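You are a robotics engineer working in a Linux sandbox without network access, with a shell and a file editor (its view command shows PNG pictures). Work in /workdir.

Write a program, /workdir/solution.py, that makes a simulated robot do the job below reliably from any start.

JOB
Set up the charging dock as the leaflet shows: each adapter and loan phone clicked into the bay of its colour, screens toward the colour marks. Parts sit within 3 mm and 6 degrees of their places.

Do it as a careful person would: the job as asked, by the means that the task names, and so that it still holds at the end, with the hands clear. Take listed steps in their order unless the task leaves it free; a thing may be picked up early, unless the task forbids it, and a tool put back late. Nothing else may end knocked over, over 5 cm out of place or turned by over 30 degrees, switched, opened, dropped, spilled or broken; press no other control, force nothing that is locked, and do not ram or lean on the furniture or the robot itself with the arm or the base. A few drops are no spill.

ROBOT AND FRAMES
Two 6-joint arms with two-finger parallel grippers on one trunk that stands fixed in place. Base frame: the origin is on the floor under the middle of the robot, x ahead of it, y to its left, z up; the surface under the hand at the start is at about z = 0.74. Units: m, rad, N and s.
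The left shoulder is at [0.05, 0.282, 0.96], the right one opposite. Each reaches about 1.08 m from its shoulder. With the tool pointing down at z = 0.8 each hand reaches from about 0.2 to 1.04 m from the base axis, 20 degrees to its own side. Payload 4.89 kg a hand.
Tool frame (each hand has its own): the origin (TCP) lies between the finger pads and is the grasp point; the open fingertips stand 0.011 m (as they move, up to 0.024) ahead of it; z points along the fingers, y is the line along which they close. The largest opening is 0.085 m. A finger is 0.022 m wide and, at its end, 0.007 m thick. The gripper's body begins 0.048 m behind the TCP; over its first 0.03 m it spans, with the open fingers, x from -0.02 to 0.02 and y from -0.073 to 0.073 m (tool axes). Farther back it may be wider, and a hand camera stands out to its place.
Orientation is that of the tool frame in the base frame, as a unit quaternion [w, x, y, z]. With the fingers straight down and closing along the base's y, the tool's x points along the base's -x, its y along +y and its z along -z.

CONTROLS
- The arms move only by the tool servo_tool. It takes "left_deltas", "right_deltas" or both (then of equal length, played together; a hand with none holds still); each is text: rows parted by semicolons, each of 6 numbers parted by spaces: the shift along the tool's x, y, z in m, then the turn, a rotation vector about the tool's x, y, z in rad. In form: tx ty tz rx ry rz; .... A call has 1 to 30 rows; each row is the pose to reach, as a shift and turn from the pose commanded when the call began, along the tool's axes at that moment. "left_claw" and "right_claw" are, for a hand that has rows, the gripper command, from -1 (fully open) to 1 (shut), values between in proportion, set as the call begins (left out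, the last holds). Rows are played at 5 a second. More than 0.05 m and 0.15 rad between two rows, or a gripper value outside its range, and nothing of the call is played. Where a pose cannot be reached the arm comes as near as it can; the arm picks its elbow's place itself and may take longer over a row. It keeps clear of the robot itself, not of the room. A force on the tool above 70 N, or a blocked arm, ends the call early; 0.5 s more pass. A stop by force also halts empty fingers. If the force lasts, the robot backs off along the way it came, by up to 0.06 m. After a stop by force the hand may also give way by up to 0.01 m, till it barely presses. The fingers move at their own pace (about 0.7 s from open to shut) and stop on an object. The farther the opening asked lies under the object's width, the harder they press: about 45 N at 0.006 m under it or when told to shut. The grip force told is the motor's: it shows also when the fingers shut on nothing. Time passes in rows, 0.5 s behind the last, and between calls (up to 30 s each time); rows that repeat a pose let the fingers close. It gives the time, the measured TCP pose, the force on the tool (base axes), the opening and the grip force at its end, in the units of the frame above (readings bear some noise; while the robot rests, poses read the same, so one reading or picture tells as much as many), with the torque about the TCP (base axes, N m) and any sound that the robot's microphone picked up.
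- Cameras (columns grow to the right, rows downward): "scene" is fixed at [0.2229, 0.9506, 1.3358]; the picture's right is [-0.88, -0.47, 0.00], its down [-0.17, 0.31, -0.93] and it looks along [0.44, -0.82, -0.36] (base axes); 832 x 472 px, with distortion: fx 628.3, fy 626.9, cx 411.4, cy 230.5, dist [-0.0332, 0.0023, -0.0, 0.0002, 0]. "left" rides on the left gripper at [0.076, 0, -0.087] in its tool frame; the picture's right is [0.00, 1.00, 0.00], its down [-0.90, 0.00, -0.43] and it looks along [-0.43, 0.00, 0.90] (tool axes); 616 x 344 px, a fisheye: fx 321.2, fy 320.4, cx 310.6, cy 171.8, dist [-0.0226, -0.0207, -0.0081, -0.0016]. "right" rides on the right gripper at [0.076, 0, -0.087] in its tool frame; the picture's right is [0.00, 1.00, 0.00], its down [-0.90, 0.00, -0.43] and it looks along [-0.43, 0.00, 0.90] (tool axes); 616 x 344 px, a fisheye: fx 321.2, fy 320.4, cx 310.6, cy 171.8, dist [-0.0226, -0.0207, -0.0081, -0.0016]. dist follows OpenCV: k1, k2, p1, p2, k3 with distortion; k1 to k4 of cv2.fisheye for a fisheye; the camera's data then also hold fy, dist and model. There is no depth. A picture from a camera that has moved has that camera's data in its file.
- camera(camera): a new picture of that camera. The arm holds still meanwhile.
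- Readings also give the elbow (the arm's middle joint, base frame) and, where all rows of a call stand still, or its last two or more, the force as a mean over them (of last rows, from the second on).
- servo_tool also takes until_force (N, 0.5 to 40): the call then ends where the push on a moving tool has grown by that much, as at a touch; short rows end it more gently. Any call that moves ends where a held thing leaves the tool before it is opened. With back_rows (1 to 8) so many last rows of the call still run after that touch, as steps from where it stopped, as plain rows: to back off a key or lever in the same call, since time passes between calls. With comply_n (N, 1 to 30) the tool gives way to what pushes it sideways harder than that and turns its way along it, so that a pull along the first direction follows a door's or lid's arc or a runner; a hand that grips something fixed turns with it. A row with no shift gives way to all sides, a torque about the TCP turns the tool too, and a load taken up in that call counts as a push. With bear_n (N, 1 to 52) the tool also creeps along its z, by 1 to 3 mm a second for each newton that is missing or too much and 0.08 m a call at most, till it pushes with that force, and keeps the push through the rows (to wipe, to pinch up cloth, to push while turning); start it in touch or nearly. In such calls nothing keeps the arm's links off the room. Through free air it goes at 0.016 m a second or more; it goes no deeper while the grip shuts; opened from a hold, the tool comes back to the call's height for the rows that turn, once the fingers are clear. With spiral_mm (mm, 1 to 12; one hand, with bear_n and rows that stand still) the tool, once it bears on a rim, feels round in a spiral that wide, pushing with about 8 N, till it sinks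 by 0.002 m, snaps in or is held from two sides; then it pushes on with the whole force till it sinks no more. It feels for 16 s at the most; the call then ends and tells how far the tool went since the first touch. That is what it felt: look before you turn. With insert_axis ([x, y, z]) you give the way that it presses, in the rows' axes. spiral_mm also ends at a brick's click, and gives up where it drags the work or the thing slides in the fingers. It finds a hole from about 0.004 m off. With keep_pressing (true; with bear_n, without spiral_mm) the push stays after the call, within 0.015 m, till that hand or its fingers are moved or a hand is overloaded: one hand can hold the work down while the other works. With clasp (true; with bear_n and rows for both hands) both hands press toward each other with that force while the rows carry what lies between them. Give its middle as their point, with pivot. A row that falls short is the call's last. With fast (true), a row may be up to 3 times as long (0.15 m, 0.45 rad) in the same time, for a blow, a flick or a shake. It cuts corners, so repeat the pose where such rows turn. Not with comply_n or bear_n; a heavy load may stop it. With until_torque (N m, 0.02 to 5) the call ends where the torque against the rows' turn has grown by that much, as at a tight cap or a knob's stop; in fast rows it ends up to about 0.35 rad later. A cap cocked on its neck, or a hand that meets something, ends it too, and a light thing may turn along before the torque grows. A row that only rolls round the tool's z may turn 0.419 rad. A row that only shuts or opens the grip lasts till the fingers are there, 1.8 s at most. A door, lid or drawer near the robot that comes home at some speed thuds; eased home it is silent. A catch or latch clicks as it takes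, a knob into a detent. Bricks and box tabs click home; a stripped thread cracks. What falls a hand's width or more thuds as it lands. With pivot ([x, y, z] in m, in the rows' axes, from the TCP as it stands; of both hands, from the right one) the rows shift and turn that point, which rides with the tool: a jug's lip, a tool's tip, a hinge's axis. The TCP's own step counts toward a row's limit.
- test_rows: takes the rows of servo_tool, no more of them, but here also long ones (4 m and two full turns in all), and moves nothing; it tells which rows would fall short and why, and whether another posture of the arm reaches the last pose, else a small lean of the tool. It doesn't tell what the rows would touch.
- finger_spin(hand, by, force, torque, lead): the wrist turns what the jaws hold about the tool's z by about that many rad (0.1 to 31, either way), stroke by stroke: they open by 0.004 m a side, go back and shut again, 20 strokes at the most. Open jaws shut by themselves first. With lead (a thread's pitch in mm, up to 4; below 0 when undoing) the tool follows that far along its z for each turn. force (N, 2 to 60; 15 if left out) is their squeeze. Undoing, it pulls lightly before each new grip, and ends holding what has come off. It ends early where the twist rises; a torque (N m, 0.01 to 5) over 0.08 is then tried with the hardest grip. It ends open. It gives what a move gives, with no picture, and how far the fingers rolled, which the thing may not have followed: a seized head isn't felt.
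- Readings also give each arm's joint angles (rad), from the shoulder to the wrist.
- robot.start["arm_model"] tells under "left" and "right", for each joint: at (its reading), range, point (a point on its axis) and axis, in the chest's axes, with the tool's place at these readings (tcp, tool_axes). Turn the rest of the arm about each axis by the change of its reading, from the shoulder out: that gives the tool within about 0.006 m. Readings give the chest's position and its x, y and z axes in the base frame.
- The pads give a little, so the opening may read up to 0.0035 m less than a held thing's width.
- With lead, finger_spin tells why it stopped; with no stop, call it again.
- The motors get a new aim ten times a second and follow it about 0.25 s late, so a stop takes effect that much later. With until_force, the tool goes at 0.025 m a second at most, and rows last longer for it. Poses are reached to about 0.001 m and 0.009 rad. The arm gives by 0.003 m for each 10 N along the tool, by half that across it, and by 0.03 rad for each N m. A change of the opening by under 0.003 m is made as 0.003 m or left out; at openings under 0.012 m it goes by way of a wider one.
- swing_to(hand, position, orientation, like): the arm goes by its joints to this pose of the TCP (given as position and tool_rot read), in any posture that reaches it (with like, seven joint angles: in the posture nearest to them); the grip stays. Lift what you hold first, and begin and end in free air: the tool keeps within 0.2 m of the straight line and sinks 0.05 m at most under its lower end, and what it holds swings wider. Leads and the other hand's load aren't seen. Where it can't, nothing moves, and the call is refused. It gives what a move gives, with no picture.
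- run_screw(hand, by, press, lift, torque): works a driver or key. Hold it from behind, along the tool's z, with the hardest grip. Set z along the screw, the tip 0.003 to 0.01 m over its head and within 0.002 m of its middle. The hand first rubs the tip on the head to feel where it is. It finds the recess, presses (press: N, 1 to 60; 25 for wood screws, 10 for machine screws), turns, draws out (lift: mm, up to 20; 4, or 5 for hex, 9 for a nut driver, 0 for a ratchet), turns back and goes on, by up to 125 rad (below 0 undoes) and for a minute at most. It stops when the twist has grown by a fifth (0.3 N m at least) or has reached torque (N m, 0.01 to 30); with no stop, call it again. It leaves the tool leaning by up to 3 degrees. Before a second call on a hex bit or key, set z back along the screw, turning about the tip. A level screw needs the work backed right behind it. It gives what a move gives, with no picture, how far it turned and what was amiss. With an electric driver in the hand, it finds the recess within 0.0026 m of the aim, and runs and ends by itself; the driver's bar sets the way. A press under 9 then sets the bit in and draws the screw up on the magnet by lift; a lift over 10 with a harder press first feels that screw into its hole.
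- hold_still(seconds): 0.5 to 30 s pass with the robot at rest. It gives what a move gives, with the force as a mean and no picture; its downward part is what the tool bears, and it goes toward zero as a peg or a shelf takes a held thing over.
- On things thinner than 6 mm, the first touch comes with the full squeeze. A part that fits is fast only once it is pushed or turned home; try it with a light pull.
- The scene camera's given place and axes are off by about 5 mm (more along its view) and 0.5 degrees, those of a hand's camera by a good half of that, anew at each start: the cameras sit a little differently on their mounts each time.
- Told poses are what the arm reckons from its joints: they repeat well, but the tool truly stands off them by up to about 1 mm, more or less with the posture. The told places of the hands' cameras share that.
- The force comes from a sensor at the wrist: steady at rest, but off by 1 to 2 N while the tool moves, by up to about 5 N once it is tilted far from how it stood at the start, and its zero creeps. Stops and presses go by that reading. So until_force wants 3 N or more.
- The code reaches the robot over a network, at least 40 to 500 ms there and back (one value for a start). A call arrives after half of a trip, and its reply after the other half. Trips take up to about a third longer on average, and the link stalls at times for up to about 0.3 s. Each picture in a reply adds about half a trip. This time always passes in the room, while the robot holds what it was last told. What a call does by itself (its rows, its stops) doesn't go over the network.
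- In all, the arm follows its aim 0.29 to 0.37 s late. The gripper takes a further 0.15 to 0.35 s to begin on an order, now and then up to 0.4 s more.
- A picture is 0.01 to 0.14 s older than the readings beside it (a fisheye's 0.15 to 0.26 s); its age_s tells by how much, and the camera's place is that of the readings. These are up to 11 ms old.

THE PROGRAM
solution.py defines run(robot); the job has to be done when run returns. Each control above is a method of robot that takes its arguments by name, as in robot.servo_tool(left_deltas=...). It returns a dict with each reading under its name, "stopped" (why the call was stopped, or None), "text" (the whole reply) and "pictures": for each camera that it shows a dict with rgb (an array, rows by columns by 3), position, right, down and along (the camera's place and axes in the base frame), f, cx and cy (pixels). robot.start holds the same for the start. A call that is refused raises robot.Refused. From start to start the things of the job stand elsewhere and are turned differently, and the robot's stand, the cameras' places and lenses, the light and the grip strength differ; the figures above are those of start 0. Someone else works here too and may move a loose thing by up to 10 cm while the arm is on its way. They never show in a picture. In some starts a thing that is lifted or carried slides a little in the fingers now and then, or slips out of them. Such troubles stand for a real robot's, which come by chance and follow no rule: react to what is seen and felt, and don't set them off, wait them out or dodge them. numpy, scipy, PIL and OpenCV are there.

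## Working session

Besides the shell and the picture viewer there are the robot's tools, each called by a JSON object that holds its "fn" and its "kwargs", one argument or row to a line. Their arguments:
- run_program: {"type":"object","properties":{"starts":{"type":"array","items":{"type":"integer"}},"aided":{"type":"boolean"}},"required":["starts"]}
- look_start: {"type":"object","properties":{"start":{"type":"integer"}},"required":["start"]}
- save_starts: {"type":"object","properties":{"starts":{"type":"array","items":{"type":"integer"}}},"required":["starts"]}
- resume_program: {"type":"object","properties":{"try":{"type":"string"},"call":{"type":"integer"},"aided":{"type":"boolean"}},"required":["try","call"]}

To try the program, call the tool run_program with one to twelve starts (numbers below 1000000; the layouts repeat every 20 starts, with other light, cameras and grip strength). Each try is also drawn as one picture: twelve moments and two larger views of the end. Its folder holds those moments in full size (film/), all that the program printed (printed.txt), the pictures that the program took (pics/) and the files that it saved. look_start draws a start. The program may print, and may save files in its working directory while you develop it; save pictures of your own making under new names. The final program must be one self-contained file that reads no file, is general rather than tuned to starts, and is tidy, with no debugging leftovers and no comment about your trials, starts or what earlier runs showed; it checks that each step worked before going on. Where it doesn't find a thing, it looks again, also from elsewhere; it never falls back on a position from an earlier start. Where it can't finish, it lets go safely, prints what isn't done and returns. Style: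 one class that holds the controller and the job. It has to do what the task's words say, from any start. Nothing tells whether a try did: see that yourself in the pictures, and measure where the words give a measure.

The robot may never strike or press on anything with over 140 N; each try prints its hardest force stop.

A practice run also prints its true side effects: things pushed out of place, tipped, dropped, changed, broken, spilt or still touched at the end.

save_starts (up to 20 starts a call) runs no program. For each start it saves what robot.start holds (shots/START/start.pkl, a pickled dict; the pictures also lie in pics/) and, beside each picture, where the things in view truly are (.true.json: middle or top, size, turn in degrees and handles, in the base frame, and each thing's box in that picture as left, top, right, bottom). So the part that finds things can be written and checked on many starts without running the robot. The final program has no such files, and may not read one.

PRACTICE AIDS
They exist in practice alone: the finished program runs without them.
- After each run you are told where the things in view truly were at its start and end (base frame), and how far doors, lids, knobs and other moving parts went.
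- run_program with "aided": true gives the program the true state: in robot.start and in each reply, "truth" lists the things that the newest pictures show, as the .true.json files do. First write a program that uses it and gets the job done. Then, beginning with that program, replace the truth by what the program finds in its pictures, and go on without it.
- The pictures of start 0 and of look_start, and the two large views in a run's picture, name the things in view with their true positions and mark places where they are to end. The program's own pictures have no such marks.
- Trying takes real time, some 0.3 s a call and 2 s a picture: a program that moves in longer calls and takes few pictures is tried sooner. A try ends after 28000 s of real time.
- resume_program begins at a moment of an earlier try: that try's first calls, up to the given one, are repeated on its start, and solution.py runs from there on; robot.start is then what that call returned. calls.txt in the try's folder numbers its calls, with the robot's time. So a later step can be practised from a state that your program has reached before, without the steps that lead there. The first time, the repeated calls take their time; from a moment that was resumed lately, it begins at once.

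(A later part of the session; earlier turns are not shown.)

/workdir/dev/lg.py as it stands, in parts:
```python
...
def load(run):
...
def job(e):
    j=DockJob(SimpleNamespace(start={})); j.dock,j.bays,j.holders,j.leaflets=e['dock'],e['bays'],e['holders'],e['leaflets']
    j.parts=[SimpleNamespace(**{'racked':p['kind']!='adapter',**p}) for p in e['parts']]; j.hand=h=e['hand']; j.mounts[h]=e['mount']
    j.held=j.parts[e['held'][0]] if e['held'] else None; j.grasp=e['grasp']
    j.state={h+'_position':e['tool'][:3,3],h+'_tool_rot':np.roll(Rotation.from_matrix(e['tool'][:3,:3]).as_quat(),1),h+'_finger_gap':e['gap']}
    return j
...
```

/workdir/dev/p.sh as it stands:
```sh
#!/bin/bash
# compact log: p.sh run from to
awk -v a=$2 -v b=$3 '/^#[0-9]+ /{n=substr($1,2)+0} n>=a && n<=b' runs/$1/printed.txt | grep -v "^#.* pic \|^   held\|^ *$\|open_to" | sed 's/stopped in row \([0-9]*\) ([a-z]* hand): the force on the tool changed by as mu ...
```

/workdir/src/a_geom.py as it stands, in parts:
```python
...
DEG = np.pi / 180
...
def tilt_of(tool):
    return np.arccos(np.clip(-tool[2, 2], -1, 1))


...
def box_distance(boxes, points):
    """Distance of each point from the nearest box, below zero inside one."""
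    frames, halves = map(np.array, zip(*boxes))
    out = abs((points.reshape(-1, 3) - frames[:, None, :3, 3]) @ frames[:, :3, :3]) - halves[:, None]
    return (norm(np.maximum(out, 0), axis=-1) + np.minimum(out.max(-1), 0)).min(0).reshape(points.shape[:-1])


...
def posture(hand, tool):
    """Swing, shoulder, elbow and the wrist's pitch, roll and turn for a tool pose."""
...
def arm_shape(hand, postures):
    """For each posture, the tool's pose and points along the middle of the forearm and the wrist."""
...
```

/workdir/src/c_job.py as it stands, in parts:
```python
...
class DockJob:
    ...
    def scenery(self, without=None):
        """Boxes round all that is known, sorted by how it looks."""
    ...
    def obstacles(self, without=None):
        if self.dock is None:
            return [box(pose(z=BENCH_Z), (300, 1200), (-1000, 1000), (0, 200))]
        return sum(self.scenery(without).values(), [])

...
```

```bash
cd /workdir && python3 - <<'E'
import glob,re
from collections import Counter
C=Counter()
for f in sorted(glob.glob('runs/01[3-9]*/printed.txt')+glob.glob('runs/02*/printed.txt')):
    L=[l for l in open(f) if l.startswith(('#','Setback'))]
    for i,l in enumerate(L):
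        if ' press ' in l and ' insert ' in L[i-1]:
            ok='heard' in l or 'heard' in L[i-1]
            C[ok]+=1
            if not ok: print(f[5:-12],l[:150].strip(),'|',[x[:40].strip() for x in L[i+1:i+14] if 'heard' in x or 'Setback' in x])
print(C)
E
```

```text
013_start1 #135 198.7 press l {'bear_n': 28} [0.8277, 0.2316, 0.8195] [-0.8, 0.6, 25.2] 0.048   TRUE [-0.97  0.02  5.1 ] 1 | []
013_start1 #158 233.7 press l {'bear_n': 28} [0.8277, 0.1436, 0.8184] [-0.3, 1.2, 25.1] 0.048   TRUE [-0.87  0.22  5.35] 3 | []
013_start1 #182 273.0 press r {'bear_n': 28} [0.8277, 0.056, 0.8197] [0.4, -3.1, 24.8] 0.048   TRUE [-0.79 -0.68  4.79] 2 | []
013_start1 #207 309.1 press r {'bear_n': 28} [0.8232, -0.0321, 0.8188] [0.4, -2.3, 24.7] 0.048   TRUE [-0.53 -0.34  5.09] 0 | []
013_start1 #275 415.9 press l {'bear_n': 28} [0.8169, 0.1426, 0.8789] [-1.8, 0.3, 26.4] 0.0579   TRUE [-1.46  0.39  0.52] 1 | []
013_start3 #133 248.0 press r {'bear_n': 28} [0.727, 0.0825, 0.8237] [-4.4, -3.0, 27.5] 0.048   TRUE [-0.36 -1.56  1.35] 0 | []
013_start3 #157 292.1 press r {'bear_n': 28} [0.7278, -0.0054, 0.824] [-6.2, -3.2, 27.3] 0.048   TRUE [-0.21 -1.52  0.3 ] 1 | []
013_start3 #181 336.1 press r {'bear_n': 28} [0.7255, -0.0937, 0.8233] [-4.0, -1.7, 26.5] 0.048   TRUE [-0.74 -1.04  0.8 ] 1 | []
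013_start3 #206 381.1 press r {'bear_n': 28} [0.7244, -0.1815, 0.8229] [-5.2, -2.9, 28.0] 0.048   TRUE [-0.48 -1.35  0.68] 1 | []
013_start3 #250 461.9 press l {'bear_n': 28} [0.7149, 0.0822, 0.8791] [-2.3, -0.1, 26.4] 0.058   TRUE [-0.12 -1.36  0.78] 0 | []
013_start4 #155 262.6 press r {'bear_n': 28} [0.7794, 0.0824, 0.8175] [0.8, -2.1, 24.3] 0.0481   TRUE [-1.42 -0.73  6.97] 2 | []
013_start4 #178 303.0 press r {'bear_n': 28} [0.7792, -0.0057, 0.8173] [0.2, -1.7, 24.0] 0.0481   TRUE [-1.61 -0.37  6.93] 2 | []
013_start4 #201 342.2 press r {'bear_n': 28} [0.7801, -0.0938, 0.8168] [0.0, -1.7, 24.2] 0.0481   TRUE [-1.62 -0.03  7.64] 3 | []
013_start4 #226 382.9 press r {'bear_n': 28} [0.7805, -0.1818, 0.8174] [-0.9, -1.5, 24.1] 0.0481   TRUE [-1.81 -0.11  5.95] 3 | []
013_start5 #154 254.5 press l {'bear_n': 28} [0.7286, 0.2316, 0.8218] [-1.9, 0.3, 26.4] 0.048   TRUE [-0.93  0.82  2.23] 3 | []
013_start5 #178 295.9 press r {'bear_n': 28} [0.7282, 0.1442, 0.8226] [-1.6, -3.4, 26.7] 0.048   TRUE [-0.22 -0.65  2.15] 3 | []
013_start5 #203 335.6 press r {'bear_n': 28} [0.7269, 0.056, 0.8206] [-1.6, -2.8, 27.3] 0.048   TRUE [-0.3  -0.15  3.08] 3 | []
013_start5 #228 374.6 press r {'bear_n': 28} [0.7248, -0.0318, 0.8209] [-1.6, -1.6, 27.0] 0.048   TRUE [ 0.4  -0.38  3.28] 2 | []
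013_start6 #219 407.5 press l {'bear_n': 28} [0.8762, 0.2309, 0.8176] [-0.9, 1.4, 24.1] 0.0481   TRUE [-1.65  1.98  6.18] 2 | []
013_start6 #244 457.1 press r {'bear_n': 28} [0.873, 0.1438, 0.8167] [-1.0, -2.8, 24.8] 0.0481   TRUE [-1.61  0.3   6.07] 1 | ['Setback: the back rest is not where it w']
013_start7 #200 298.4 press r {'bear_n': 28} [0.6787, 0.1819, 0.8194] [0.8, -2.6, 24.8] 0.0479   TRUE [-0.73 -0.1   5.16] 2 | []
013_start7 #222 332.3 press r {'bear_n': 28} [0.6801, 0.0942, 0.8196] [-0.3, -2.4, 24.8] 0.0479   TRUE [-0.71 -0.17  4.85] 3 | []
013_start7 #247 368.0 press r {'bear_n': 28} [0.6792, 0.0061, 0.8196] [-0.9, -1.6, 24.8] 0.0479   TRUE [-1.4  -0.36  4.83] 3 | []
013_start7 #272 403.1 press r {'bear_n': 28} [0.6773, -0.0819, 0.8188] [0.0, -1.9, 25.0] 0.0479   TRUE [-1.07 -0.26  5.46] 3 | []
013_start8 #153 271.0 press r {'bear_n': 28} [0.8281, 0.0818, 0.8195] [-1.9, -2.8, 25.2] 0.048   TRUE [-1.01  0.82  4.39] 3 | []
013_start8 #176 312.1 press r {'bear_n': 28} [0.83, -0.0061, 0.8193] [0.2, -0.1, 24.8] 0.048   TRUE [-0.95  0.85  4.82] 3 | []
013_start8 #201 355.7 press r {'bear_n': 28} [0.8268, -0.0937, 0.8176] [-1.5, -0.6, 24.8] 0.048   TRUE [-0.55  0.19  5.61] 3 | []
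013_start8 #226 398.3 press r {'bear_n': 28} [0.8242, -0.1824, 0.8186] [-1.2, -0.3, 25.1] 0.048   TRUE [-0.79  0.83  4.97] 1 | []
013_start9 #156 282.8 press r {'bear_n': 28} [0.7272, 0.1323, 0.8233] [-2.7, -3.1, 27.2] 0.048   TRUE [-0.47 -0.77  1.09] 1 | []
013_start9 #180 326.4 press r {'bear_n': 28} [0.7287, 0.0443, 0.8239] [-3.7, -1.0, 27.3] 0.048   TRUE [-0.02 -0.92  1.34] 2 | []
013_start9 #205 370.0 press r {'bear_n': 28} [0.7259, -0.0436, 0.8231] [-3.2, -1.3, 26.9] 0.048   TRUE [ 0.72 -0.82  0.91] 1 | []
013_start9 #230 412.7 press r {'bear_n': 28} [0.7232, -0.1318, 0.8257] [-2.7, -0.6, 27.4] 0.048   TRUE [ 0.24 -0.52  1.38] 0 | []
019_start17 #720 press l {'bear_n': 28} [0.8096, -0.182, 0.8885] [1.1, 1.7, 26.9] 0.058   TRUE [ -6.6   1.2 -19.7] 6/1 | ['Setback: the white phone is not where it']
020_start12 #302 insert r {'until_force': 12} [0.8088, -0.1313, 0.7874] [0.3, 0.1, 1.0] 0.026 stopped in row 11 (right hand): the force on the tool changed by as | ["#310 press r {'bear_n': 28} [0.8154, -0."]
020_start12 #303 open_to r {'right_claw': 0.19999999999999996} [0.8077, -0.131, 0.7875] [0.4, 0.3, 0.3] 0.0341  ['hardest press of base, trunk or arm so far: 40 N | ["#310 press r {'bear_n': 28} [0.8154, -0."]
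020_start12 #367 insert l {'until_force': 12} [0.8099, 0.1312, 0.7876] [0.6, -1.1, 1.5] 0.026 stopped in row 11 (left hand): the force on the tool changed by as m | ["#375 press l {'bear_n': 28} [0.8156, 0.1"]
020_start12 #368 open_to l {'left_claw': 0.19999999999999996} [0.8099, 0.1312, 0.7876] [0.4, -1.0, 0.0] 0.0341  ['hardest press of base, trunk or arm so far: 40 N | ["#375 press l {'bear_n': 28} [0.8156, 0.1"]
020_start12 #398 insert r {'until_force': 8} [0.827, 0.0444, 0.8239] [0.7, -0.6, 1.3] 0.0481 stopped in row 17 (right hand): the force on the tool changed by as m | []
020_start12 #399 open_to r {'right_claw': -0.31999999999999984} [0.827, 0.0444, 0.824] [-0.3, 0.3, 0.7] 0.0567  ['hardest press of base, trunk or arm so far: 40 N | []
020_start12 #474 insert r {'until_force': 8} [0.8098, 0.1331, 0.8078] [-1.3, -1.8, -0.5] 0.0481 stopped in row 16 (right hand): the force on the tool changed by a | []
020_start12 #475 open_to r {'right_claw': -0.31999999999999984} [0.8088, 0.1325, 0.8078] [-2.1, -1.6, -1.5] 0.0567  ['hardest press of base, trunk or arm so far: | []
020_start12 #498 insert l {'until_force': 8} [0.8271, -0.0448, 0.825] [1.0, -0.4, 0.3] 0.0481 stopped in row 16 (left hand): the force on the tool changed by as m | []
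020_start12 #499 open_to l {'left_claw': -0.31999999999999984} [0.8271, -0.0448, 0.825] [0.9, -0.2, -0.6] 0.0567  ['hardest press of base, trunk or arm so far: 40 | []
020_start12 #524 insert r {'until_force': 8} [0.8239, 0.1325, 0.8232] [0.6, -0.9, 0.7] 0.0481 stopped in row 16 (right hand): the force on the tool changed by as | []
020_start12 #525 open_to r {'right_claw': -0.31999999999999984} [0.823, 0.133, 0.8234] [-0.7, -0.5, 0.0] 0.0567  ['hardest press of base, trunk or arm so far: 40 | []
020_start12 #551 insert r {'until_force': 8} [0.8278, -0.1312, 0.8238] [0.0, 0.2, 0.8] 0.0481 stopped in row 16 (right hand): the force on the tool changed by as | []
020_start12 #552 open_to r {'right_claw': -0.31999999999999984} [0.8278, -0.1312, 0.8238] [0.5, 0.6, 0.1] 0.0567  ['hardest press of base, trunk or arm so far: 40 | []
020_start12 #575 insert l {'until_force': 7} [0.8144, -0.0448, 0.8897] [0.4, -1.3, 0.5] 0.058 stopped in row 9 (left hand): the force on the tool changed by as mu | ["#576 press l {'bear_n': 28} [0.8146, -0."]
020_start12 #644 insert l {'until_force': 7} [0.8157, 0.1307, 0.889] [1.0, -0.5, 0.4] 0.058 stopped in row 10 (left hand): the force on the tool changed by as muc | ["#645 press l {'bear_n': 28} [0.8163, 0.1"]
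020_start12 #666 insert l {'until_force': 7} [0.8123, -0.133, 0.8895] [-0.1, -1.5, 0.1] 0.058 stopped in row 10 (left hand): the force on the tool changed by as m | ["#667 press l {'bear_n': 28} [0.813, -0.1"]
020_start12 #689 insert l {'until_force': 7} [0.8149, 0.0429, 0.8901] [0.9, -1.2, 0.9] 0.058 stopped in row 10 (left hand): the force on the tool changed by as mu | ["#690 press l {'bear_n': 28} [0.8151, 0.0"]
022_start106 #778 insert l {'until_force': 8} [0.8585, 0.2315, 0.8242] [0.5, 0.1, 0.5] 0.0479 stopped in row 16 (left hand): the force on the tool changed by as mu | []
022_start106 #779 open_to l {'left_claw': -0.3152941176470587} [0.8585, 0.2314, 0.8243] [0.1, 0.2, -1.1] 0.0568  ['hardest press of base, trunk or arm so far: 44 N | []
022_start106 #896 insert l {'until_force': 7} [0.8626, 0.0557, 0.8933] [0.9, 0.4, -0.1] 0.058 stopped in row 7 (left hand): the force on the tool changed by as muc | []
022_start106 #897 insert l  [0.862, 0.055, 0.9046] [0.0, 0.9, -2.0] 0.058  ['hardest press of base, trunk or arm so far: 44 N'] TRUE [0.8 1.1 0.2] 179/0 | []
022_start106 #902 insert l {'until_force': 7} [0.8638, 0.0555, 0.8932] [0.7, 0.7, -0.6] 0.058 stopped in row 6 (left hand): the force on the tool changed by as muc | []
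022_start106 #903 insert l  [0.8636, 0.0556, 0.9047] [0.7, 0.6, -2.2] 0.058  ['hardest press of base, trunk or arm so far: 44 N'] TRUE [0.7 0.9 1.1] 180/0 | []
022_start106 #908 insert l {'until_force': 7} [0.8606, 0.0558, 0.8933] [0.4, 0.2, -0.6] 0.058 stopped in row 7 (left hand): the force on the tool changed by as muc | []
022_start106 #909 insert l  [0.8605, 0.0559, 0.9051] [1.0, 0.0, -1.8] 0.058  ['hardest press of base, trunk or arm so far: 44 N'] TRUE [0.8 0.5 0.7] 180/0 | []
022_start106 #914 insert l {'until_force': 7} [0.8641, 0.0559, 0.8932] [0.5, 0.2, -0.1] 0.058 stopped in row 7 (left hand): the force on the tool changed by as muc | []
022_start106 #915 insert l  [0.864, 0.0559, 0.9054] [0.9, 0.4, -2.7] 0.058  ['hardest press of base, trunk or arm so far: 44 N'] TRUE [0.8 0.6 0.4] 179/0 | []
022_start106 #920 insert l {'until_force': 7} [0.8597, 0.0559, 0.8932] [1.4, 0.7, -0.1] 0.058 stopped in row 7 (left hand): the force on the tool changed by as muc | []
022_start106 #921 insert l  [0.8601, 0.0554, 0.9049] [0.9, 0.2, -2.0] 0.058  ['hardest press of base, trunk or arm so far: 44 N'] TRUE [1.  0.3 0.9] 180/0 | []
022_start106 #926 insert l {'until_force': 7} [0.8657, 0.0558, 0.8933] [-0.6, 0.6, -1.0] 0.058 stopped in row 7 (left hand): the force on the tool changed by as mu | []
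022_start106 #927 insert l  [0.8659, 0.0553, 0.9044] [-1.1, 0.1, -2.8] 0.058  ['hardest press of base, trunk or arm so far: 44 N'] TRUE [0.2 1.4 0.4] 180/0 | ['Setback: the green phone did not find it']
022_start106 #932 insert l {'until_force': 7} [0.8632, 0.0574, 0.8932] [0.7, 0.0, 0.0] 0.058 stopped in row 6 (left hand): the force on the tool changed by as much | ['Setback: the green phone did not find it']
022_start106 #933 insert l  [0.8633, 0.0575, 0.9051] [0.0, 0.2, -2.3] 0.058  ['hardest press of base, trunk or arm so far: 44 N'] TRUE [0.8 0.9 0.7] 180/0 | ['Setback: the green phone did not find it']
022_start106 #938 insert l {'until_force': 7} [0.8629, 0.0536, 0.8933] [0.6, 0.6, 0.1] 0.058 stopped in row 7 (left hand): the force on the tool changed by as much | ['Setback: the green phone did not find it']
022_start106 #939 insert l  [0.8629, 0.0536, 0.905] [0.8, 0.6, -2.0] 0.058  ['hardest press of base, trunk or arm so far: 44 N'] TRUE [0.5 0.9 0.8] 180/0 | ['Setback: the green phone did not find it']
022_start106 #996 insert l {'until_force': 7} [0.8636, 0.2318, 0.8898] [1.2, -0.2, 0.4] 0.058 stopped in row 10 (left hand): the force on the tool changed by as mu | ["#997 press l {'bear_n': 28} [0.8645, 0.2"]
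022_start106 #1017 insert l {'until_force': 7} [0.8614, -0.0322, 0.8897] [0.4, 0.5, 0.3] 0.058 stopped in row 10 (left hand): the force on the tool changed by as m | ["#1018 press l {'bear_n': 28} [0.8621, -0"]
022_start106 #1040 insert l {'until_force': 7} [0.8636, 0.1434, 0.8897] [0.2, 0.2, 0.5] 0.058 stopped in row 9 (left hand): the force on the tool changed by as muc | ["#1041 press l {'bear_n': 28} [0.8643, 0."]
022_start106 #1062 insert l {'until_force': 7} [0.863, 0.0553, 0.8937] [0.6, 0.4, 0.0] 0.058 stopped in row 7 (left hand): the force on the tool changed by as much | []
022_start106 #1063 insert l  [0.8632, 0.0556, 0.9051] [0.6, 0.7, -2.1] 0.058  ['hardest press of base, trunk or arm so far: 44 N'] TRUE [0.1 0.7 0.8] 179/0 | []
022_start106 #1068 insert l {'until_force': 7} [0.8642, 0.0554, 0.8935] [0.4, 0.6, 0.2] 0.058 stopped in row 6 (left hand): the force on the tool changed by as muc | []
022_start106 #1069 insert l  [0.8644, 0.0554, 0.9054] [0.6, 0.6, -2.4] 0.058  ['hardest press of base, trunk or arm so far: 44 N'] TRUE [0.8 0.9 0.5] 179/0 | []
022_start106 #1074 insert l {'until_force': 7} [0.8613, 0.0555, 0.8938] [0.6, 0.3, -0.6] 0.058 stopped in row 6 (left hand): the force on the tool changed by as mu | []
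022_start106 #1075 insert l  [0.8615, 0.0555, 0.9056] [0.8, 0.8, -2.0] 0.058  ['hardest press of base, trunk or arm so far: 44 N'] TRUE [0.4 0.9 0.3] 180/0 | []
022_start106 #1080 insert l {'until_force': 7} [0.8653, 0.0556, 0.8938] [0.3, 0.6, -0.2] 0.058 stopped in row 6 (left hand): the force on the tool changed by as mu | []
022_start106 #1081 insert l  [0.8655, 0.0555, 0.9058] [0.3, 0.4, -2.8] 0.058  ['hardest press of base, trunk or arm so far: 44 N'] TRUE [-0.1  0.7  0.1] 180/0 | []
022_start106 #1086 insert l {'until_force': 7} [0.8604, 0.0556, 0.8937] [0.6, 0.4, -0.7] 0.058 stopped in row 7 (left hand): the force on the tool changed by as mu | []
022_start106 #1087 insert l  [0.861, 0.0554, 0.9057] [0.7, 0.7, -3.6] 0.058  ['hardest press of base, trunk or arm so far: 44 N'] TRUE [0.4 1.  0.2] 180/0 | []
022_start106 #1092 insert l {'until_force': 7} [0.8661, 0.0559, 0.8938] [-0.3, 0.4, -0.1] 0.058 stopped in row 7 (left hand): the force on the tool changed by as m | []
022_start106 #1093 insert l  [0.8663, 0.0556, 0.9046] [-1.7, 0.0, -3.1] 0.058  ['hardest press of base, trunk or arm so far: 44 N'] TRUE [0.2 0.7 0.3] 180/0 | ['Setback: the green phone did not find it']
022_start106 #1098 insert l {'until_force': 7} [0.8633, 0.0575, 0.8939] [0.9, 0.6, -1.0] 0.058 stopped in row 6 (left hand): the force on the tool changed by as mu | ['Setback: the green phone did not find it']
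022_start106 #1099 insert l  [0.8633, 0.0574, 0.9055] [0.3, 0.2, -2.4] 0.058  ['hardest press of base, trunk or arm so far: 44 N'] TRUE [0.6 1.2 0.4] 180/0 | ['Setback: the green phone did not find it']
022_start106 #1104 insert l {'until_force': 7} [0.8636, 0.0535, 0.8939] [0.2, 0.5, -0.7] 0.058 stopped in row 6 (left hand): the force on the tool changed by as mu | ['Setback: the green phone did not find it']
022_start106 #1105 insert l  [0.8636, 0.0534, 0.9055] [1.0, 0.3, -2.6] 0.058  ['hardest press of base, trunk or arm so far: 44 N'] TRUE [ 0.3 -0.1  0.4] 180/0 | ['Setback: the green phone did not find it']
022_start106 #1160 insert l {'until_force': 7} [0.8641, 0.055, 0.8938] [0.8, 0.4, -0.5] 0.058 stopped in row 7 (left hand): the force on the tool changed by as muc | []
022_start106 #1161 insert l  [0.8639, 0.0553, 0.9054] [-0.3, 0.4, -2.5] 0.058  ['hardest press of base, trunk or arm so far: 44 N'] TRUE [0.5 0.2 1. ] 180/0 | []
022_start106 #1166 insert l {'until_force': 7} [0.8647, 0.0559, 0.8937] [0.1, 0.3, -0.2] 0.058 stopped in row 7 (left hand): the force on the tool changed by as mu | []
022_start106 #1167 insert l  [0.864, 0.0552, 0.9053] [0.6, 0.4, -2.5] 0.058  ['hardest press of base, trunk or arm so far: 44 N'] TRUE [0.2 1.  1.1] 179/0 | []
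< truncated lines 93-150 >
...unk or arm so far: 44 N'] TRUE [0.2 0.7 0.5] 180/0 | ['Setback: the green phone did not find it']
022_start106 #1498 insert l {'until_force': 7} [0.864, 0.0534, 0.8939] [0.4, 1.3, -0.6] 0.058 stopped in row 6 (left hand): the force on the tool changed by as muc | ['Setback: the green phone did not find it']
022_start106 #1499 insert l  [0.8641, 0.0532, 0.9061] [0.3, 0.3, -2.2] 0.058  ['hardest press of base, trunk or arm so far: 44 N'] TRUE [0.2 0.8 0.3] 180/0 | ['Setback: the green phone did not find it']
022_start106 #1555 insert l {'until_force': 7} [0.8609, 0.0555, 0.8951] [-0.7, 0.7, 0.7] 0.058 stopped in row 6 (left hand): the force on the tool changed by as mu | []
022_start106 #1556 insert l  [0.8612, 0.0554, 0.9072] [0.4, 0.1, -2.6] 0.058  ['hardest press of base, trunk or arm so far: 44 N'] TRUE [ 1.4  0.7 -0.1] 180/0 | []
022_start106 #1561 insert l {'until_force': 7} [0.8624, 0.0555, 0.8951] [0.6, 0.3, -0.5] 0.058 stopped in row 7 (left hand): the force on the tool changed by as mu | []
022_start106 #1562 insert l  [0.8624, 0.0555, 0.9065] [0.0, 0.3, -2.9] 0.058  ['hardest press of base, trunk or arm so far: 44 N'] TRUE [1.  1.  0.6] 180/0 | []
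022_start106 #1567 insert l {'until_force': 7} [0.86, 0.0563, 0.8948] [1.0, -0.1, -1.0] 0.058 stopped in row 7 (left hand): the force on the tool changed by as muc | []
022_start106 #1568 insert l  [0.8601, 0.0558, 0.9066] [0.6, 0.8, -3.1] 0.058  ['hardest press of base, trunk or arm so far: 44 N'] TRUE [1.2 0.1 0.5] 180/0 | []
022_start106 #1573 insert l {'until_force': 7} [0.8636, 0.0554, 0.8949] [0.4, 0.2, -0.6] 0.058 stopped in row 6 (left hand): the force on the tool changed by as mu | []
022_start106 #1574 insert l  [0.8636, 0.0552, 0.9065] [0.2, 0.5, -2.9] 0.058  ['hardest press of base, trunk or arm so far: 44 N'] TRUE [ 0.7 -0.1  0.6] 180/0 | []
022_start106 #1579 insert l {'until_force': 7} [0.8583, 0.0558, 0.8949] [0.9, 0.9, -0.2] 0.058 stopped in row 6 (left hand): the force on the tool changed by as mu | []
022_start106 #1580 insert l  [0.8585, 0.0556, 0.9066] [0.6, 1.2, -2.8] 0.058  ['hardest press of base, trunk or arm so far: 44 N'] TRUE [0.9 0.5 0.5] 180/0 | []
022_start106 #1585 insert l {'until_force': 7} [0.8652, 0.0557, 0.895] [0.0, 0.2, -0.2] 0.058 stopped in row 7 (left hand): the force on the tool changed by as muc | []
022_start106 #1586 insert l  [0.8645, 0.0558, 0.9069] [-1.2, 1.2, -2.8] 0.058  ['hardest press of base, trunk or arm so far: 44 N'] TRUE [0.6 0.3 0.2] 180/0 | ['Setback: the green phone did not find it']
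022_start106 #1591 insert l {'until_force': 7} [0.8624, 0.0576, 0.895] [0.4, 0.2, -0.2] 0.058 stopped in row 7 (left hand): the force on the tool changed by as muc | ['Setback: the green phone did not find it']
022_start106 #1592 insert l  [0.8625, 0.0575, 0.9068] [0.1, 0.2, -2.7] 0.058  ['hardest press of base, trunk or arm so far: 44 N'] TRUE [0.5 0.3 0.4] 180/0 | ['Setback: the green phone did not find it']
022_start106 #1597 insert l {'until_force': 7} [0.8625, 0.0535, 0.895] [0.2, 1.1, -0.7] 0.058 stopped in row 6 (left hand): the force on the tool changed by as muc | ['Setback: the green phone did not find it']
022_start106 #1598 insert l  [0.8629, 0.0535, 0.907] [0.3, 0.5, -2.8] 0.058  ['hardest press of base, trunk or arm so far: 44 N'] TRUE [1.  0.7 0.2] 180/0 | ['Setback: the green phone did not find it']
022_start106 #1654 insert l {'until_force': 7} [0.8637, 0.0556, 0.8949] [0.3, 0.5, -1.1] 0.058 stopped in row 6 (left hand): the force on the tool changed by as mu | []
022_start106 #1655 insert l  [0.8633, 0.0549, 0.906] [0.5, 0.5, -3.0] 0.058  ['hardest press of base, trunk or arm so far: 44 N'] TRUE [0.4 0.6 0.7] 180/0 | []
022_start106 #1660 insert l {'until_force': 7} [0.8648, 0.0555, 0.8946] [0.6, 0.7, -1.0] 0.058 stopped in row 7 (left hand): the force on the tool changed by as mu | []
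022_start106 #1661 insert l  [0.8643, 0.055, 0.9063] [0.4, 0.5, -3.1] 0.058  ['hardest press of base, trunk or arm so far: 44 N'] TRUE [0.2 0.2 0.4] 180/0 | []
022_start106 #1666 insert l {'until_force': 7} [0.8619, 0.0553, 0.8947] [-0.1, 0.7, -0.4] 0.058 stopped in row 6 (left hand): the force on the tool changed by as m | []
022_start106 #1667 insert l  [0.8626, 0.0561, 0.907] [0.5, 0.6, -2.8] 0.058  ['hardest press of base, trunk or arm so far: 44 N'] TRUE [ 0.3 -0.2 -0.3] 180/0 | []
022_start106 #1672 insert l {'until_force': 7} [0.8654, 0.0553, 0.8948] [0.5, 0.5, -0.4] 0.058 stopped in row 6 (left hand): the force on the tool changed by as mu | []
022_start106 #1673 insert l  [0.8657, 0.0555, 0.9068] [0.1, 0.5, -2.8] 0.058  ['hardest press of base, trunk or arm so far: 44 N'] TRUE [ 0.3  0.7 -0.1] 180/0 | []
022_start106 #1678 insert l {'until_force': 7} [0.861, 0.0552, 0.8948] [0.4, 0.2, -0.8] 0.058 stopped in row 6 (left hand): the force on the tool changed by as muc | []
022_start106 #1679 insert l  [0.861, 0.0553, 0.9066] [0.2, 0.5, -2.9] 0.058  ['hardest press of base, trunk or arm so far: 44 N'] TRUE [0.4 0.7 0.1] 180/0 | []
022_start106 #1684 insert l {'until_force': 7} [0.867, 0.0554, 0.8947] [-1.6, 0.3, -0.5] 0.058 stopped in row 6 (left hand): the force on the tool changed by as mu | []
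022_start106 #1685 insert l  [0.8672, 0.0557, 0.9057] [-1.7, 0.5, -3.4] 0.058  ['hardest press of base, trunk or arm so far: 44 N'] TRUE [-0.   0.4 -0. ] 180/0 | ['Setback: the green phone did not find it']
022_start106 #1690 insert l {'until_force': 7} [0.8639, 0.0578, 0.8946] [-0.1, 0.6, -0.1] 0.058 stopped in row 6 (left hand): the force on the tool changed by as m | ['Setback: the green phone did not find it']
022_start106 #1691 insert l  [0.8639, 0.0575, 0.9062] [0.5, 0.7, -3.1] 0.058  ['hardest press of base, trunk or arm so far: 44 N'] TRUE [0.8 0.8 0.5] 179/0 | ['Setback: the green phone did not find it']
022_start106 #1696 insert l {'until_force': 7} [0.8643, 0.0533, 0.8947] [0.8, 0.4, -0.6] 0.058 stopped in row 6 (left hand): the force on the tool changed by as mu | ['Setback: the green phone did not find it']
022_start106 #1697 insert l  [0.8643, 0.0536, 0.9066] [0.0, 0.7, -2.9] 0.058  ['hardest press of base, trunk or arm so far: 44 N'] TRUE [-0.2 -0.   0.1] 180/0 | ['Setback: the green phone did not find it']
022_start106 #1752 insert l {'until_force': 7} [0.8636, 0.0556, 0.8944] [0.0, 0.5, -0.1] 0.058 stopped in row 7 (left hand): the force on the tool changed by as mu | []
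022_start106 #1753 insert l  [0.8636, 0.0554, 0.9059] [0.6, 0.5, -2.7] 0.058  ['hardest press of base, trunk or arm so far: 44 N'] TRUE [0.1 1.1 0.6] 179/0 | []
022_start106 #1758 insert l {'until_force': 7} [0.8645, 0.0563, 0.8943] [0.4, 0.9, -0.9] 0.058 stopped in row 7 (left hand): the force on the tool changed by as mu | []
022_start106 #1759 insert l  [0.865, 0.0562, 0.9063] [-0.1, 0.7, -3.1] 0.058  ['hardest press of base, trunk or arm so far: 44 N'] TRUE [-0.2 -0.   0.2] 180/0 | []
022_start106 #1764 insert l {'until_force': 7} [0.8618, 0.0555, 0.8944] [0.4, 0.2, -0.8] 0.058 stopped in row 7 (left hand): the force on the tool changed by as mu | []
022_start106 #1765 insert l  [0.8615, 0.0558, 0.9059] [0.2, 0.4, -3.0] 0.058  ['hardest press of base, trunk or arm so far: 44 N'] TRUE [0.7 0.9 0.6] 180/0 | []
022_start106 #1770 insert l {'until_force': 7} [0.8653, 0.0554, 0.8944] [0.7, 0.6, -0.6] 0.058 stopped in row 7 (left hand): the force on the tool changed by as mu | []
022_start106 #1771 insert l  [0.8658, 0.0553, 0.9063] [0.7, 0.0, -3.0] 0.058  ['hardest press of base, trunk or arm so far: 44 N'] TRUE [-0.2  0.9  0.2] 180/0 | []
022_start106 #1776 insert l {'until_force': 7} [0.8614, 0.0556, 0.8944] [0.2, 0.1, -1.0] 0.058 stopped in row 6 (left hand): the force on the tool changed by as mu | []
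022_start106 #1777 insert l  [0.8616, 0.0557, 0.9059] [0.0, 0.2, -3.3] 0.058  ['hardest press of base, trunk or arm so far: 44 N'] TRUE [0.8 0.9 0.6] 180/0 | []
022_start106 #1782 insert l {'until_force': 7} [0.8666, 0.0554, 0.8943] [-0.5, -0.1, -0.5] 0.058 stopped in row 6 (left hand): the force on the tool changed by as | []
022_start106 #1783 insert l  [0.8669, 0.0556, 0.9059] [-1.8, 0.7, -2.6] 0.058  ['hardest press of base, trunk or arm so far: 44 N'] TRUE [-0.   0.6  0.6] 180/0 | ['Setback: the green phone did not find it']
022_start106 #1788 insert l {'until_force': 7} [0.8643, 0.0577, 0.8943] [0.7, 0.1, 0.1] 0.058 stopped in row 6 (left hand): the force on the tool changed by as muc | ['Setback: the green phone did not find it']
022_start106 #1789 insert l  [0.8645, 0.0575, 0.9063] [0.2, 0.4, -2.9] 0.058  ['hardest press of base, trunk or arm so far: 44 N'] TRUE [0.1 0.3 0.2] 180/0 | ['Setback: the green phone did not find it']
022_start106 #1794 insert l {'until_force': 7} [0.8639, 0.0539, 0.8944] [0.4, 0.7, -1.4] 0.058 stopped in row 7 (left hand): the force on the tool changed by as mu | ['Setback: the green phone did not find it']
022_start106 #1795 insert l  [0.8641, 0.0541, 0.9063] [0.6, 0.1, -2.5] 0.058  ['hardest press of base, trunk or arm so far: 44 N'] TRUE [0.7 0.1 0.2] 180/0 | ['Setback: the green phone did not find it']
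022_start106 #1850 insert l {'until_force': 7} [0.8632, 0.056, 0.8943] [0.8, 1.2, -0.6] 0.058 stopped in row 6 (left hand): the force on the tool changed by as muc | []
022_start106 #1851 insert l  [0.8628, 0.0564, 0.9059] [0.2, 0.4, -2.5] 0.058  ['hardest press of base, trunk or arm so far: 44 N'] TRUE [1.  0.1 0.2] 180/0 | []
022_start106 #1856 insert l {'until_force': 7} [0.8638, 0.0558, 0.8939] [-0.2, 0.0, -0.6] 0.058 stopped in row 6 (left hand): the force on the tool changed by as m | []
022_start106 #1857 insert l  [0.8639, 0.0555, 0.906] [0.4, 0.5, -2.9] 0.058  ['hardest press of base, trunk or arm so far: 44 N'] TRUE [0.7 0.6 0.1] 180/0 | []
022_start106 #1862 insert l {'until_force': 7} [0.8618, 0.0559, 0.8939] [-0.3, -0.2, -0.5] 0.058 stopped in row 7 (left hand): the force on the tool changed by as | []
022_start106 #1863 insert l  [0.8617, 0.0561, 0.9058] [0.5, 0.2, -3.0] 0.058  ['hardest press of base, trunk or arm so far: 44 N'] TRUE [0.  0.3 0.3] 180/0 | []
022_start106 #1868 insert l {'until_force': 7} [0.865, 0.0559, 0.8941] [0.4, 0.0, -0.6] 0.058 stopped in row 7 (left hand): the force on the tool changed by as muc | []
022_start106 #1869 insert l  [0.865, 0.056, 0.9056] [0.5, 0.5, -2.8] 0.058  ['hardest press of base, trunk or arm so far: 44 N'] TRUE [0.5 0.  0.5] 179/0 | []
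022_start106 #1874 insert l {'until_force': 7} [0.8606, 0.0556, 0.8939] [0.7, 0.5, -0.7] 0.058 stopped in row 7 (left hand): the force on the tool changed by as mu | []
022_start106 #1875 insert l  [0.8606, 0.0554, 0.9059] [0.4, 0.7, -2.7] 0.058  ['hardest press of base, trunk or arm so far: 44 N'] TRUE [1.2 0.9 0.2] 179/0 | []
022_start106 #1880 insert l {'until_force': 7} [0.8664, 0.0555, 0.894] [-1.2, 0.3, -0.5] 0.058 stopped in row 7 (left hand): the force on the tool changed by as mu | []
022_start106 #1881 insert l  [0.8663, 0.0554, 0.9057] [-1.8, 0.5, -3.2] 0.058  ['hardest press of base, trunk or arm so far: 44 N'] TRUE [0.1 0.9 0.4] 180/0 | ['Setback: the green phone did not find it']
022_start106 #1886 insert l {'until_force': 7} [0.8639, 0.058, 0.894] [0.5, 0.4, -1.1] 0.058 stopped in row 6 (left hand): the force on the tool changed by as much | ['Setback: the green phone did not find it']
022_start106 #1887 insert l  [0.8634, 0.0582, 0.9058] [0.2, 0.6, -2.8] 0.058  ['hardest press of base, trunk or arm so far: 44 N'] TRUE [0.5 0.1 0.3] 180/0 | ['Setback: the green phone did not find it']
022_start106 #1892 insert l {'until_force': 7} [0.864, 0.0537, 0.894] [-0.1, 0.4, -0.9] 0.058 stopped in row 7 (left hand): the force on the tool changed by as muc | ['Setback: the green phone did not find it']
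022_start106 #1893 insert l  [0.864, 0.0539, 0.9057] [0.6, 0.2, -2.7] 0.058  ['hardest press of base, trunk or arm so far: 44 N'] TRUE [0.8 0.4 0.4] 180/0 | ['Setback: the green phone did not find it']
022_start106 #1949 insert l {'until_force': 7} [0.8627, 0.0554, 0.8942] [0.0, 0.3, -0.9] 0.058 stopped in row 6 (left hand): the force on the tool changed by as mu | []
022_start106 #1950 insert l  [0.8624, 0.0561, 0.906] [0.1, 0.3, -2.9] 0.058  ['hardest press of base, trunk or arm so far: 44 N'] TRUE [0.4 0.2 0.7] 180/0 | []
022_start106 #1955 insert l {'until_force': 7} [0.8639, 0.0557, 0.8943] [0.4, 0.1, -1.4] 0.058 stopped in row 7 (left hand): the force on the tool changed by as mu | []
022_start106 #1956 insert l  [0.864, 0.0557, 0.9063] [0.6, 0.8, -3.1] 0.058  ['hardest press of base, trunk or arm so far: 44 N'] TRUE [0.9 0.6 0.4] 180/0 | []
022_start106 #1961 insert l {'until_force': 7} [0.8614, 0.0553, 0.8944] [0.9, 0.1, -0.9] 0.058 stopped in row 7 (left hand): the force on the tool changed by as mu | []
022_start106 #1962 insert l  [0.8615, 0.0553, 0.9062] [-0.1, 0.3, -3.0] 0.058  ['hardest press of base, trunk or arm so far: 44 N'] TRUE [1.  0.8 0.5] 180/0 | []
022_start106 #1967 insert l {'until_force': 7} [0.8647, 0.0552, 0.8944] [-0.1, 0.0, -0.5] 0.058 stopped in row 7 (left hand): the force on the tool changed by as m | []
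022_start106 #1968 insert l  [0.8651, 0.0552, 0.9062] [0.8, 0.5, -3.2] 0.058  ['hardest press of base, trunk or arm so far: 44 N'] TRUE [0.3 0.2 0.4] 179/0 | []
022_start106 #1973 insert l {'until_force': 7} [0.8599, 0.0559, 0.8944] [0.2, 0.5, -1.2] 0.058 stopped in row 7 (left hand): the force on the tool changed by as mu | []
022_start106 #1974 insert l  [0.8599, 0.0558, 0.9061] [0.6, 0.3, -3.3] 0.058  ['hardest press of base, trunk or arm so far: 44 N'] TRUE [0.6 0.5 0.5] 179/0 | []
022_start106 #1979 insert l {'until_force': 7} [0.8661, 0.0556, 0.8944] [0.0, 0.2, -0.5] 0.058 stopped in row 7 (left hand): the force on the tool changed by as mu | []
022_start106 #1980 insert l  [0.866, 0.0562, 0.9059] [-2.2, -0.4, -3.9] 0.058  ['hardest press of base, trunk or arm so far: 44 N'] TRUE [0.3 0.2 0.7] 180/0 | ['Setback: the green phone did not find it']
022_start106 #1985 insert l {'until_force': 7} [0.8632, 0.0579, 0.8944] [0.3, 0.1, -1.5] 0.058 stopped in row 7 (left hand): the force on the tool changed by as mu | ['Setback: the green phone did not find it']
022_start106 #1986 insert l  [0.8633, 0.0577, 0.906] [0.2, 0.6, -3.3] 0.058  ['hardest press of base, trunk or arm so far: 44 N'] TRUE [0.1 0.5 0.6] 180/0 | ['Setback: the green phone did not find it']
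022_start106 #1991 insert l {'until_force': 7} [0.8632, 0.0537, 0.8944] [0.7, -0.1, -0.8] 0.058 stopped in row 7 (left hand): the force on the tool changed by as m | ['Setback: the green phone did not find it']
022_start106 #1992 insert l  [0.8634, 0.054, 0.9065] [0.4, 0.3, -2.9] 0.058  ['hardest press of base, trunk or arm so far: 44 N'] TRUE [0.2 0.3 0.1] 180/0 | ['Setback: the green phone did not find it']
024_start20 #451 press l {'bear_n': 28} [0.8573, -0.1811, 0.8837] [0.4, 1.1, 26.7] 0.0581   TRUE [-2.4  2.6  1.5] 5/2 | ['Setback: the white phone is not where it']
Counter({False: 233, True: 163})
```

```bash
cd /workdir && for f in $(grep -l "hardest press" runs/*/printed.txt); do n=$(grep -m1 "hardest press" $f | cut -d' ' -f1 | tr -d '#'); r=$(echo $f | cut -d/ -f2); echo "== $r $n"; dev/p.sh $r $((n-4)) $((n)) | cut -c1-170; done
```

```text
== 020_start12 215
   see_part red adapter [-0.  -0.1 -2.  -0.2  0.  -0. ] q 0.89 TRUE [-0.4 -1.1 -0. ] 90/90
#212 pick r  [0.7298, 0.0932, 0.7976] [0.6, 0.9, 2.3] 0.0385   
#213 pick r {'uf': 5} [0.7295, 0.0938, 0.7664] [0.7, 1.0, 1.9] 0.0385  ['the right forearm leant on something, up to 17 N'] 
   see_part red adapter [-0.  -0.2  0.1 -0.3  0.  -0. ] q 0.94 TRUE [-0.3 -1.  -0. ] 90/90
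#215 pick r  [0.7304, 0.0945, 0.7672] [0.7, 1.3, 1.7] 0.0385  ['the right forearm leant on something, up to 40 N', 'hardest press of base, trunk or arm so far: 40 N'] 
== 022_start106 697
   see_part back rest [-0.2  0.   0.  -0.   0.  -0.2] q 0.54 TRUE [-0.  -0.   0.6] 0/1
#694 pick r  [0.9145, -0.1958, 0.8495] [-5.2, 0.0, -3.0] 0.0605   
#695 pick r {'uf': 5} [0.9143, -0.196, 0.8182] [-5.0, 0.0, -3.1] 0.0605   
   see_part back rest [-0.4 -0.5  0.   0.   0.   0.1] q 0.60 TRUE [0.4 0.4 0.6] 0/1
#697 pick r {'uf': 3} [0.9152, -0.1945, 0.8179] [-4.6, -0.5, -3.1] 0.0605  ['the right forearm leant on something, up to 36 N', 'hardest press of base, trunk or arm so fa
```

```bash
cd /workdir && export OMP_NUM_THREADS=1; grep -o "^#[0-9]* [a-z_]* .\|the [a-z ]* \(leant\|struck\|hit\|bumped\)[^']*" runs/*/printed.txt | grep -B1 "leant\|struck\|hit\|bumped" | grep -v "^--" | sed 's/runs\///; s/\/printed.txt//' | paste - - | cut -c1-150 | head -20; cat runs/*/printed.txt | grep "^#" | grep -o "\['[^]]*\]\|\[\"[^]]*\]" | sed 's/[-0-9.]\+/N/g' | sed "s/', '/\n/g" | tr -d "[]'\"" | cut -c1-90 | sort | uniq -c | sort -rn | head -20; cat > dev/t42.py <<'E'
from lg import *
for run,n in (('020_start12',214),('022_start106',696)):
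    L=pickle.load(open(f'runs/{run}/log.pkl','rb')); e=[e for e in L if e['n']==n][0]; j=job(e); h=e['hand']
    q=posture(h,e['tool']); P=arm_shape(h,q[None])[1][0]; print(run,q,tilt_of(e['tool'])/DEG,j.dock[:3,3])
    for k in (3,5,7,11,15): print('  ',P[k],{s:round(float(box_distance(b,P[k][None])[0]),3) for s,b in j.scenery().items() if s in('other','wood','bench')})
E
python3 dev/t42.py
```

```text
020_start12:#213 pick r	020_start12:the right forearm leant on something, up to 17 N
020_start12:#215 pick r	020_start12:the right forearm leant on something, up to 40 N
020_start12:#216 pick r	020_start12:the right forearm leant on something, up to 40 N
020_start12:#217 pick r	020_start12:the right forearm leant on something, up to 36 N
022_start106:#697 pick r	022_start106:the right forearm leant on something, up to 36 N
022_start106:#698 pick r	022_start106:the right forearm leant on something, up to 40 N
022_start106:#699 pick r	022_start106:the right forearm leant on something, up to 44 N
022_start106:#700 pick r	022_start106:the right forearm leant on something, up to 21 N
   8148 survey
   4480 scan
   3511 pick
   3356 carry
   3159 search
   2809 insert
   2800 see_part
   1202 hardest press of base, trunk or arm so far: N N
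    721 overview
    721 has_changed
    586 calibrate
    416 inspect_rest
    409 install
    405 heard: snap
    396 finish
    235 stops so far: N
    233 set_down
     93 find_dock
     88 look_across
     61 stops so far: N, the hardest at N N
020_start12 [-0.24  1.11  1.17  0.05 -1.04  1.5 ] 59.71656611957505 [ 0.79 -0.    0.75]
   [ 0.72 -0.26  0.89] {'other': 0.067, 'wood': 0.121, 'bench': 0.155}
   [ 0.7  -0.2   0.89] {'other': 0.077, 'wood': 0.123, 'bench': 0.154}
   [ 0.69 -0.13  0.89] {'other': 0.119, 'wood': 0.148, 'bench': 0.154}
   [ 0.78 -0.11  0.89] {'other': 0.126, 'wood': 0.173, 'bench': 0.149}
   [ 0.77 -0.06  0.86] {'other': 0.091, 'wood': 0.195, 'bench': 0.118}
022_start106 [-0.13  1.    1.36 -0.8   0.11 -3.04] 46.00836719140987 [0.84 0.1  0.75]
   [ 0.69 -0.33  0.91] {'other': 0.062, 'wood': 0.2, 'bench': 0.176}
   [ 0.68 -0.27  0.91] {'other': 0.096, 'wood': 0.178, 'bench': 0.176}
   [ 0.67 -0.2   0.91] {'other': 0.154, 'wood': 0.179, 'bench': 0.175}
   [ 0.74 -0.19  0.99] {'other': 0.191, 'wood': 0.217, 'bench': 0.247}
   [ 0.78 -0.19  0.94] {'other': 0.17, 'wood': 0.171, 'bench': 0.205}
```

```bash
cd /workdir && export OMP_NUM_THREADS=1; cat > dev/t42.py <<'E'
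from lg import *
R=[]
for f in sorted(glob.glob('runs/01[4-9]*/log.pkl')+glob.glob('runs/02*/log.pkl')):
    for e in pickle.load(open(f,'rb')):
        if e['dock'] is None or e['tool'][2,3]>.93 or 'leaflets' not in e: continue
        j=job(e); h=e['hand']; P=arm_shape(h,posture(h,e['tool'])[None])[1][0]
        R.append((f[5:-8],e['n'],box_distance(j.obstacles(j.held),P)))
D=np.array([r[2] for r in R]); print(len(D))
for k in range(2,16): print(k,[(R[i][0].replace('_start','/'),R[i][1],int(D[i,k]*1000)) for i in np.argsort(D[:,k])[:4]])
E
python3 dev/t42.py
```

```text
9475
2 [('019/16', 599, 93), ('019/16', 596, 94), ('019/16', 603, 96), ('023/117', 1528, 96)]
3 [('019/14', 236, 60), ('023/117', 352, 60), ('016/11', 53, 61), ('023/111', 53, 61)]
4 [('023/117', 578, 61), ('023/117', 894, 61), ('023/117', 615, 62), ('022/2', 383, 64)]
5 [('022/2', 383, 61), ('023/106', 2548, 68), ('019/15', 705, 68), ('021/2', 45, 72)]
6 [('019/15', 705, 68), ('022/2', 383, 69), ('023/106', 2548, 77), ('020/17', 441, 80)]
7 [('019/15', 705, 72), ('020/17', 441, 80), ('022/2', 383, 89), ('019/14', 236, 91)]
8 [('019/15', 705, 81), ('022/2', 383, 82), ('022/103', 333, 82), ('023/106', 2548, 82)]
9 [('023/106', 2548, 73), ('022/103', 333, 74), ('022/2', 383, 81), ('019/16', 579, 87)]
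10 [('023/106', 2548, 70), ('022/103', 333, 72), ('019/16', 579, 75), ('024/37', 42, 78)]
11 [('016/3', 972, 59), ('023/117', 1709, 61), ('016/3', 1051, 63), ('022/103', 297, 63)]
12 [('022/103', 297, 59), ('016/3', 972, 61), ('023/117', 1709, 62), ('023/117', 1489, 63)]
13 [('022/103', 297, 58), ('023/117', 1489, 61), ('023/117', 1709, 63), ('023/117', 1535, 63)]
14 [('022/103', 297, 57), ('023/117', 1489, 60), ('023/117', 1535, 61), ('023/106', 2389, 63)]
15 [('023/106', 2389, 57), ('022/103', 1019, 58), ('023/117', 1535, 59), ('022/103', 297, 59)]
```

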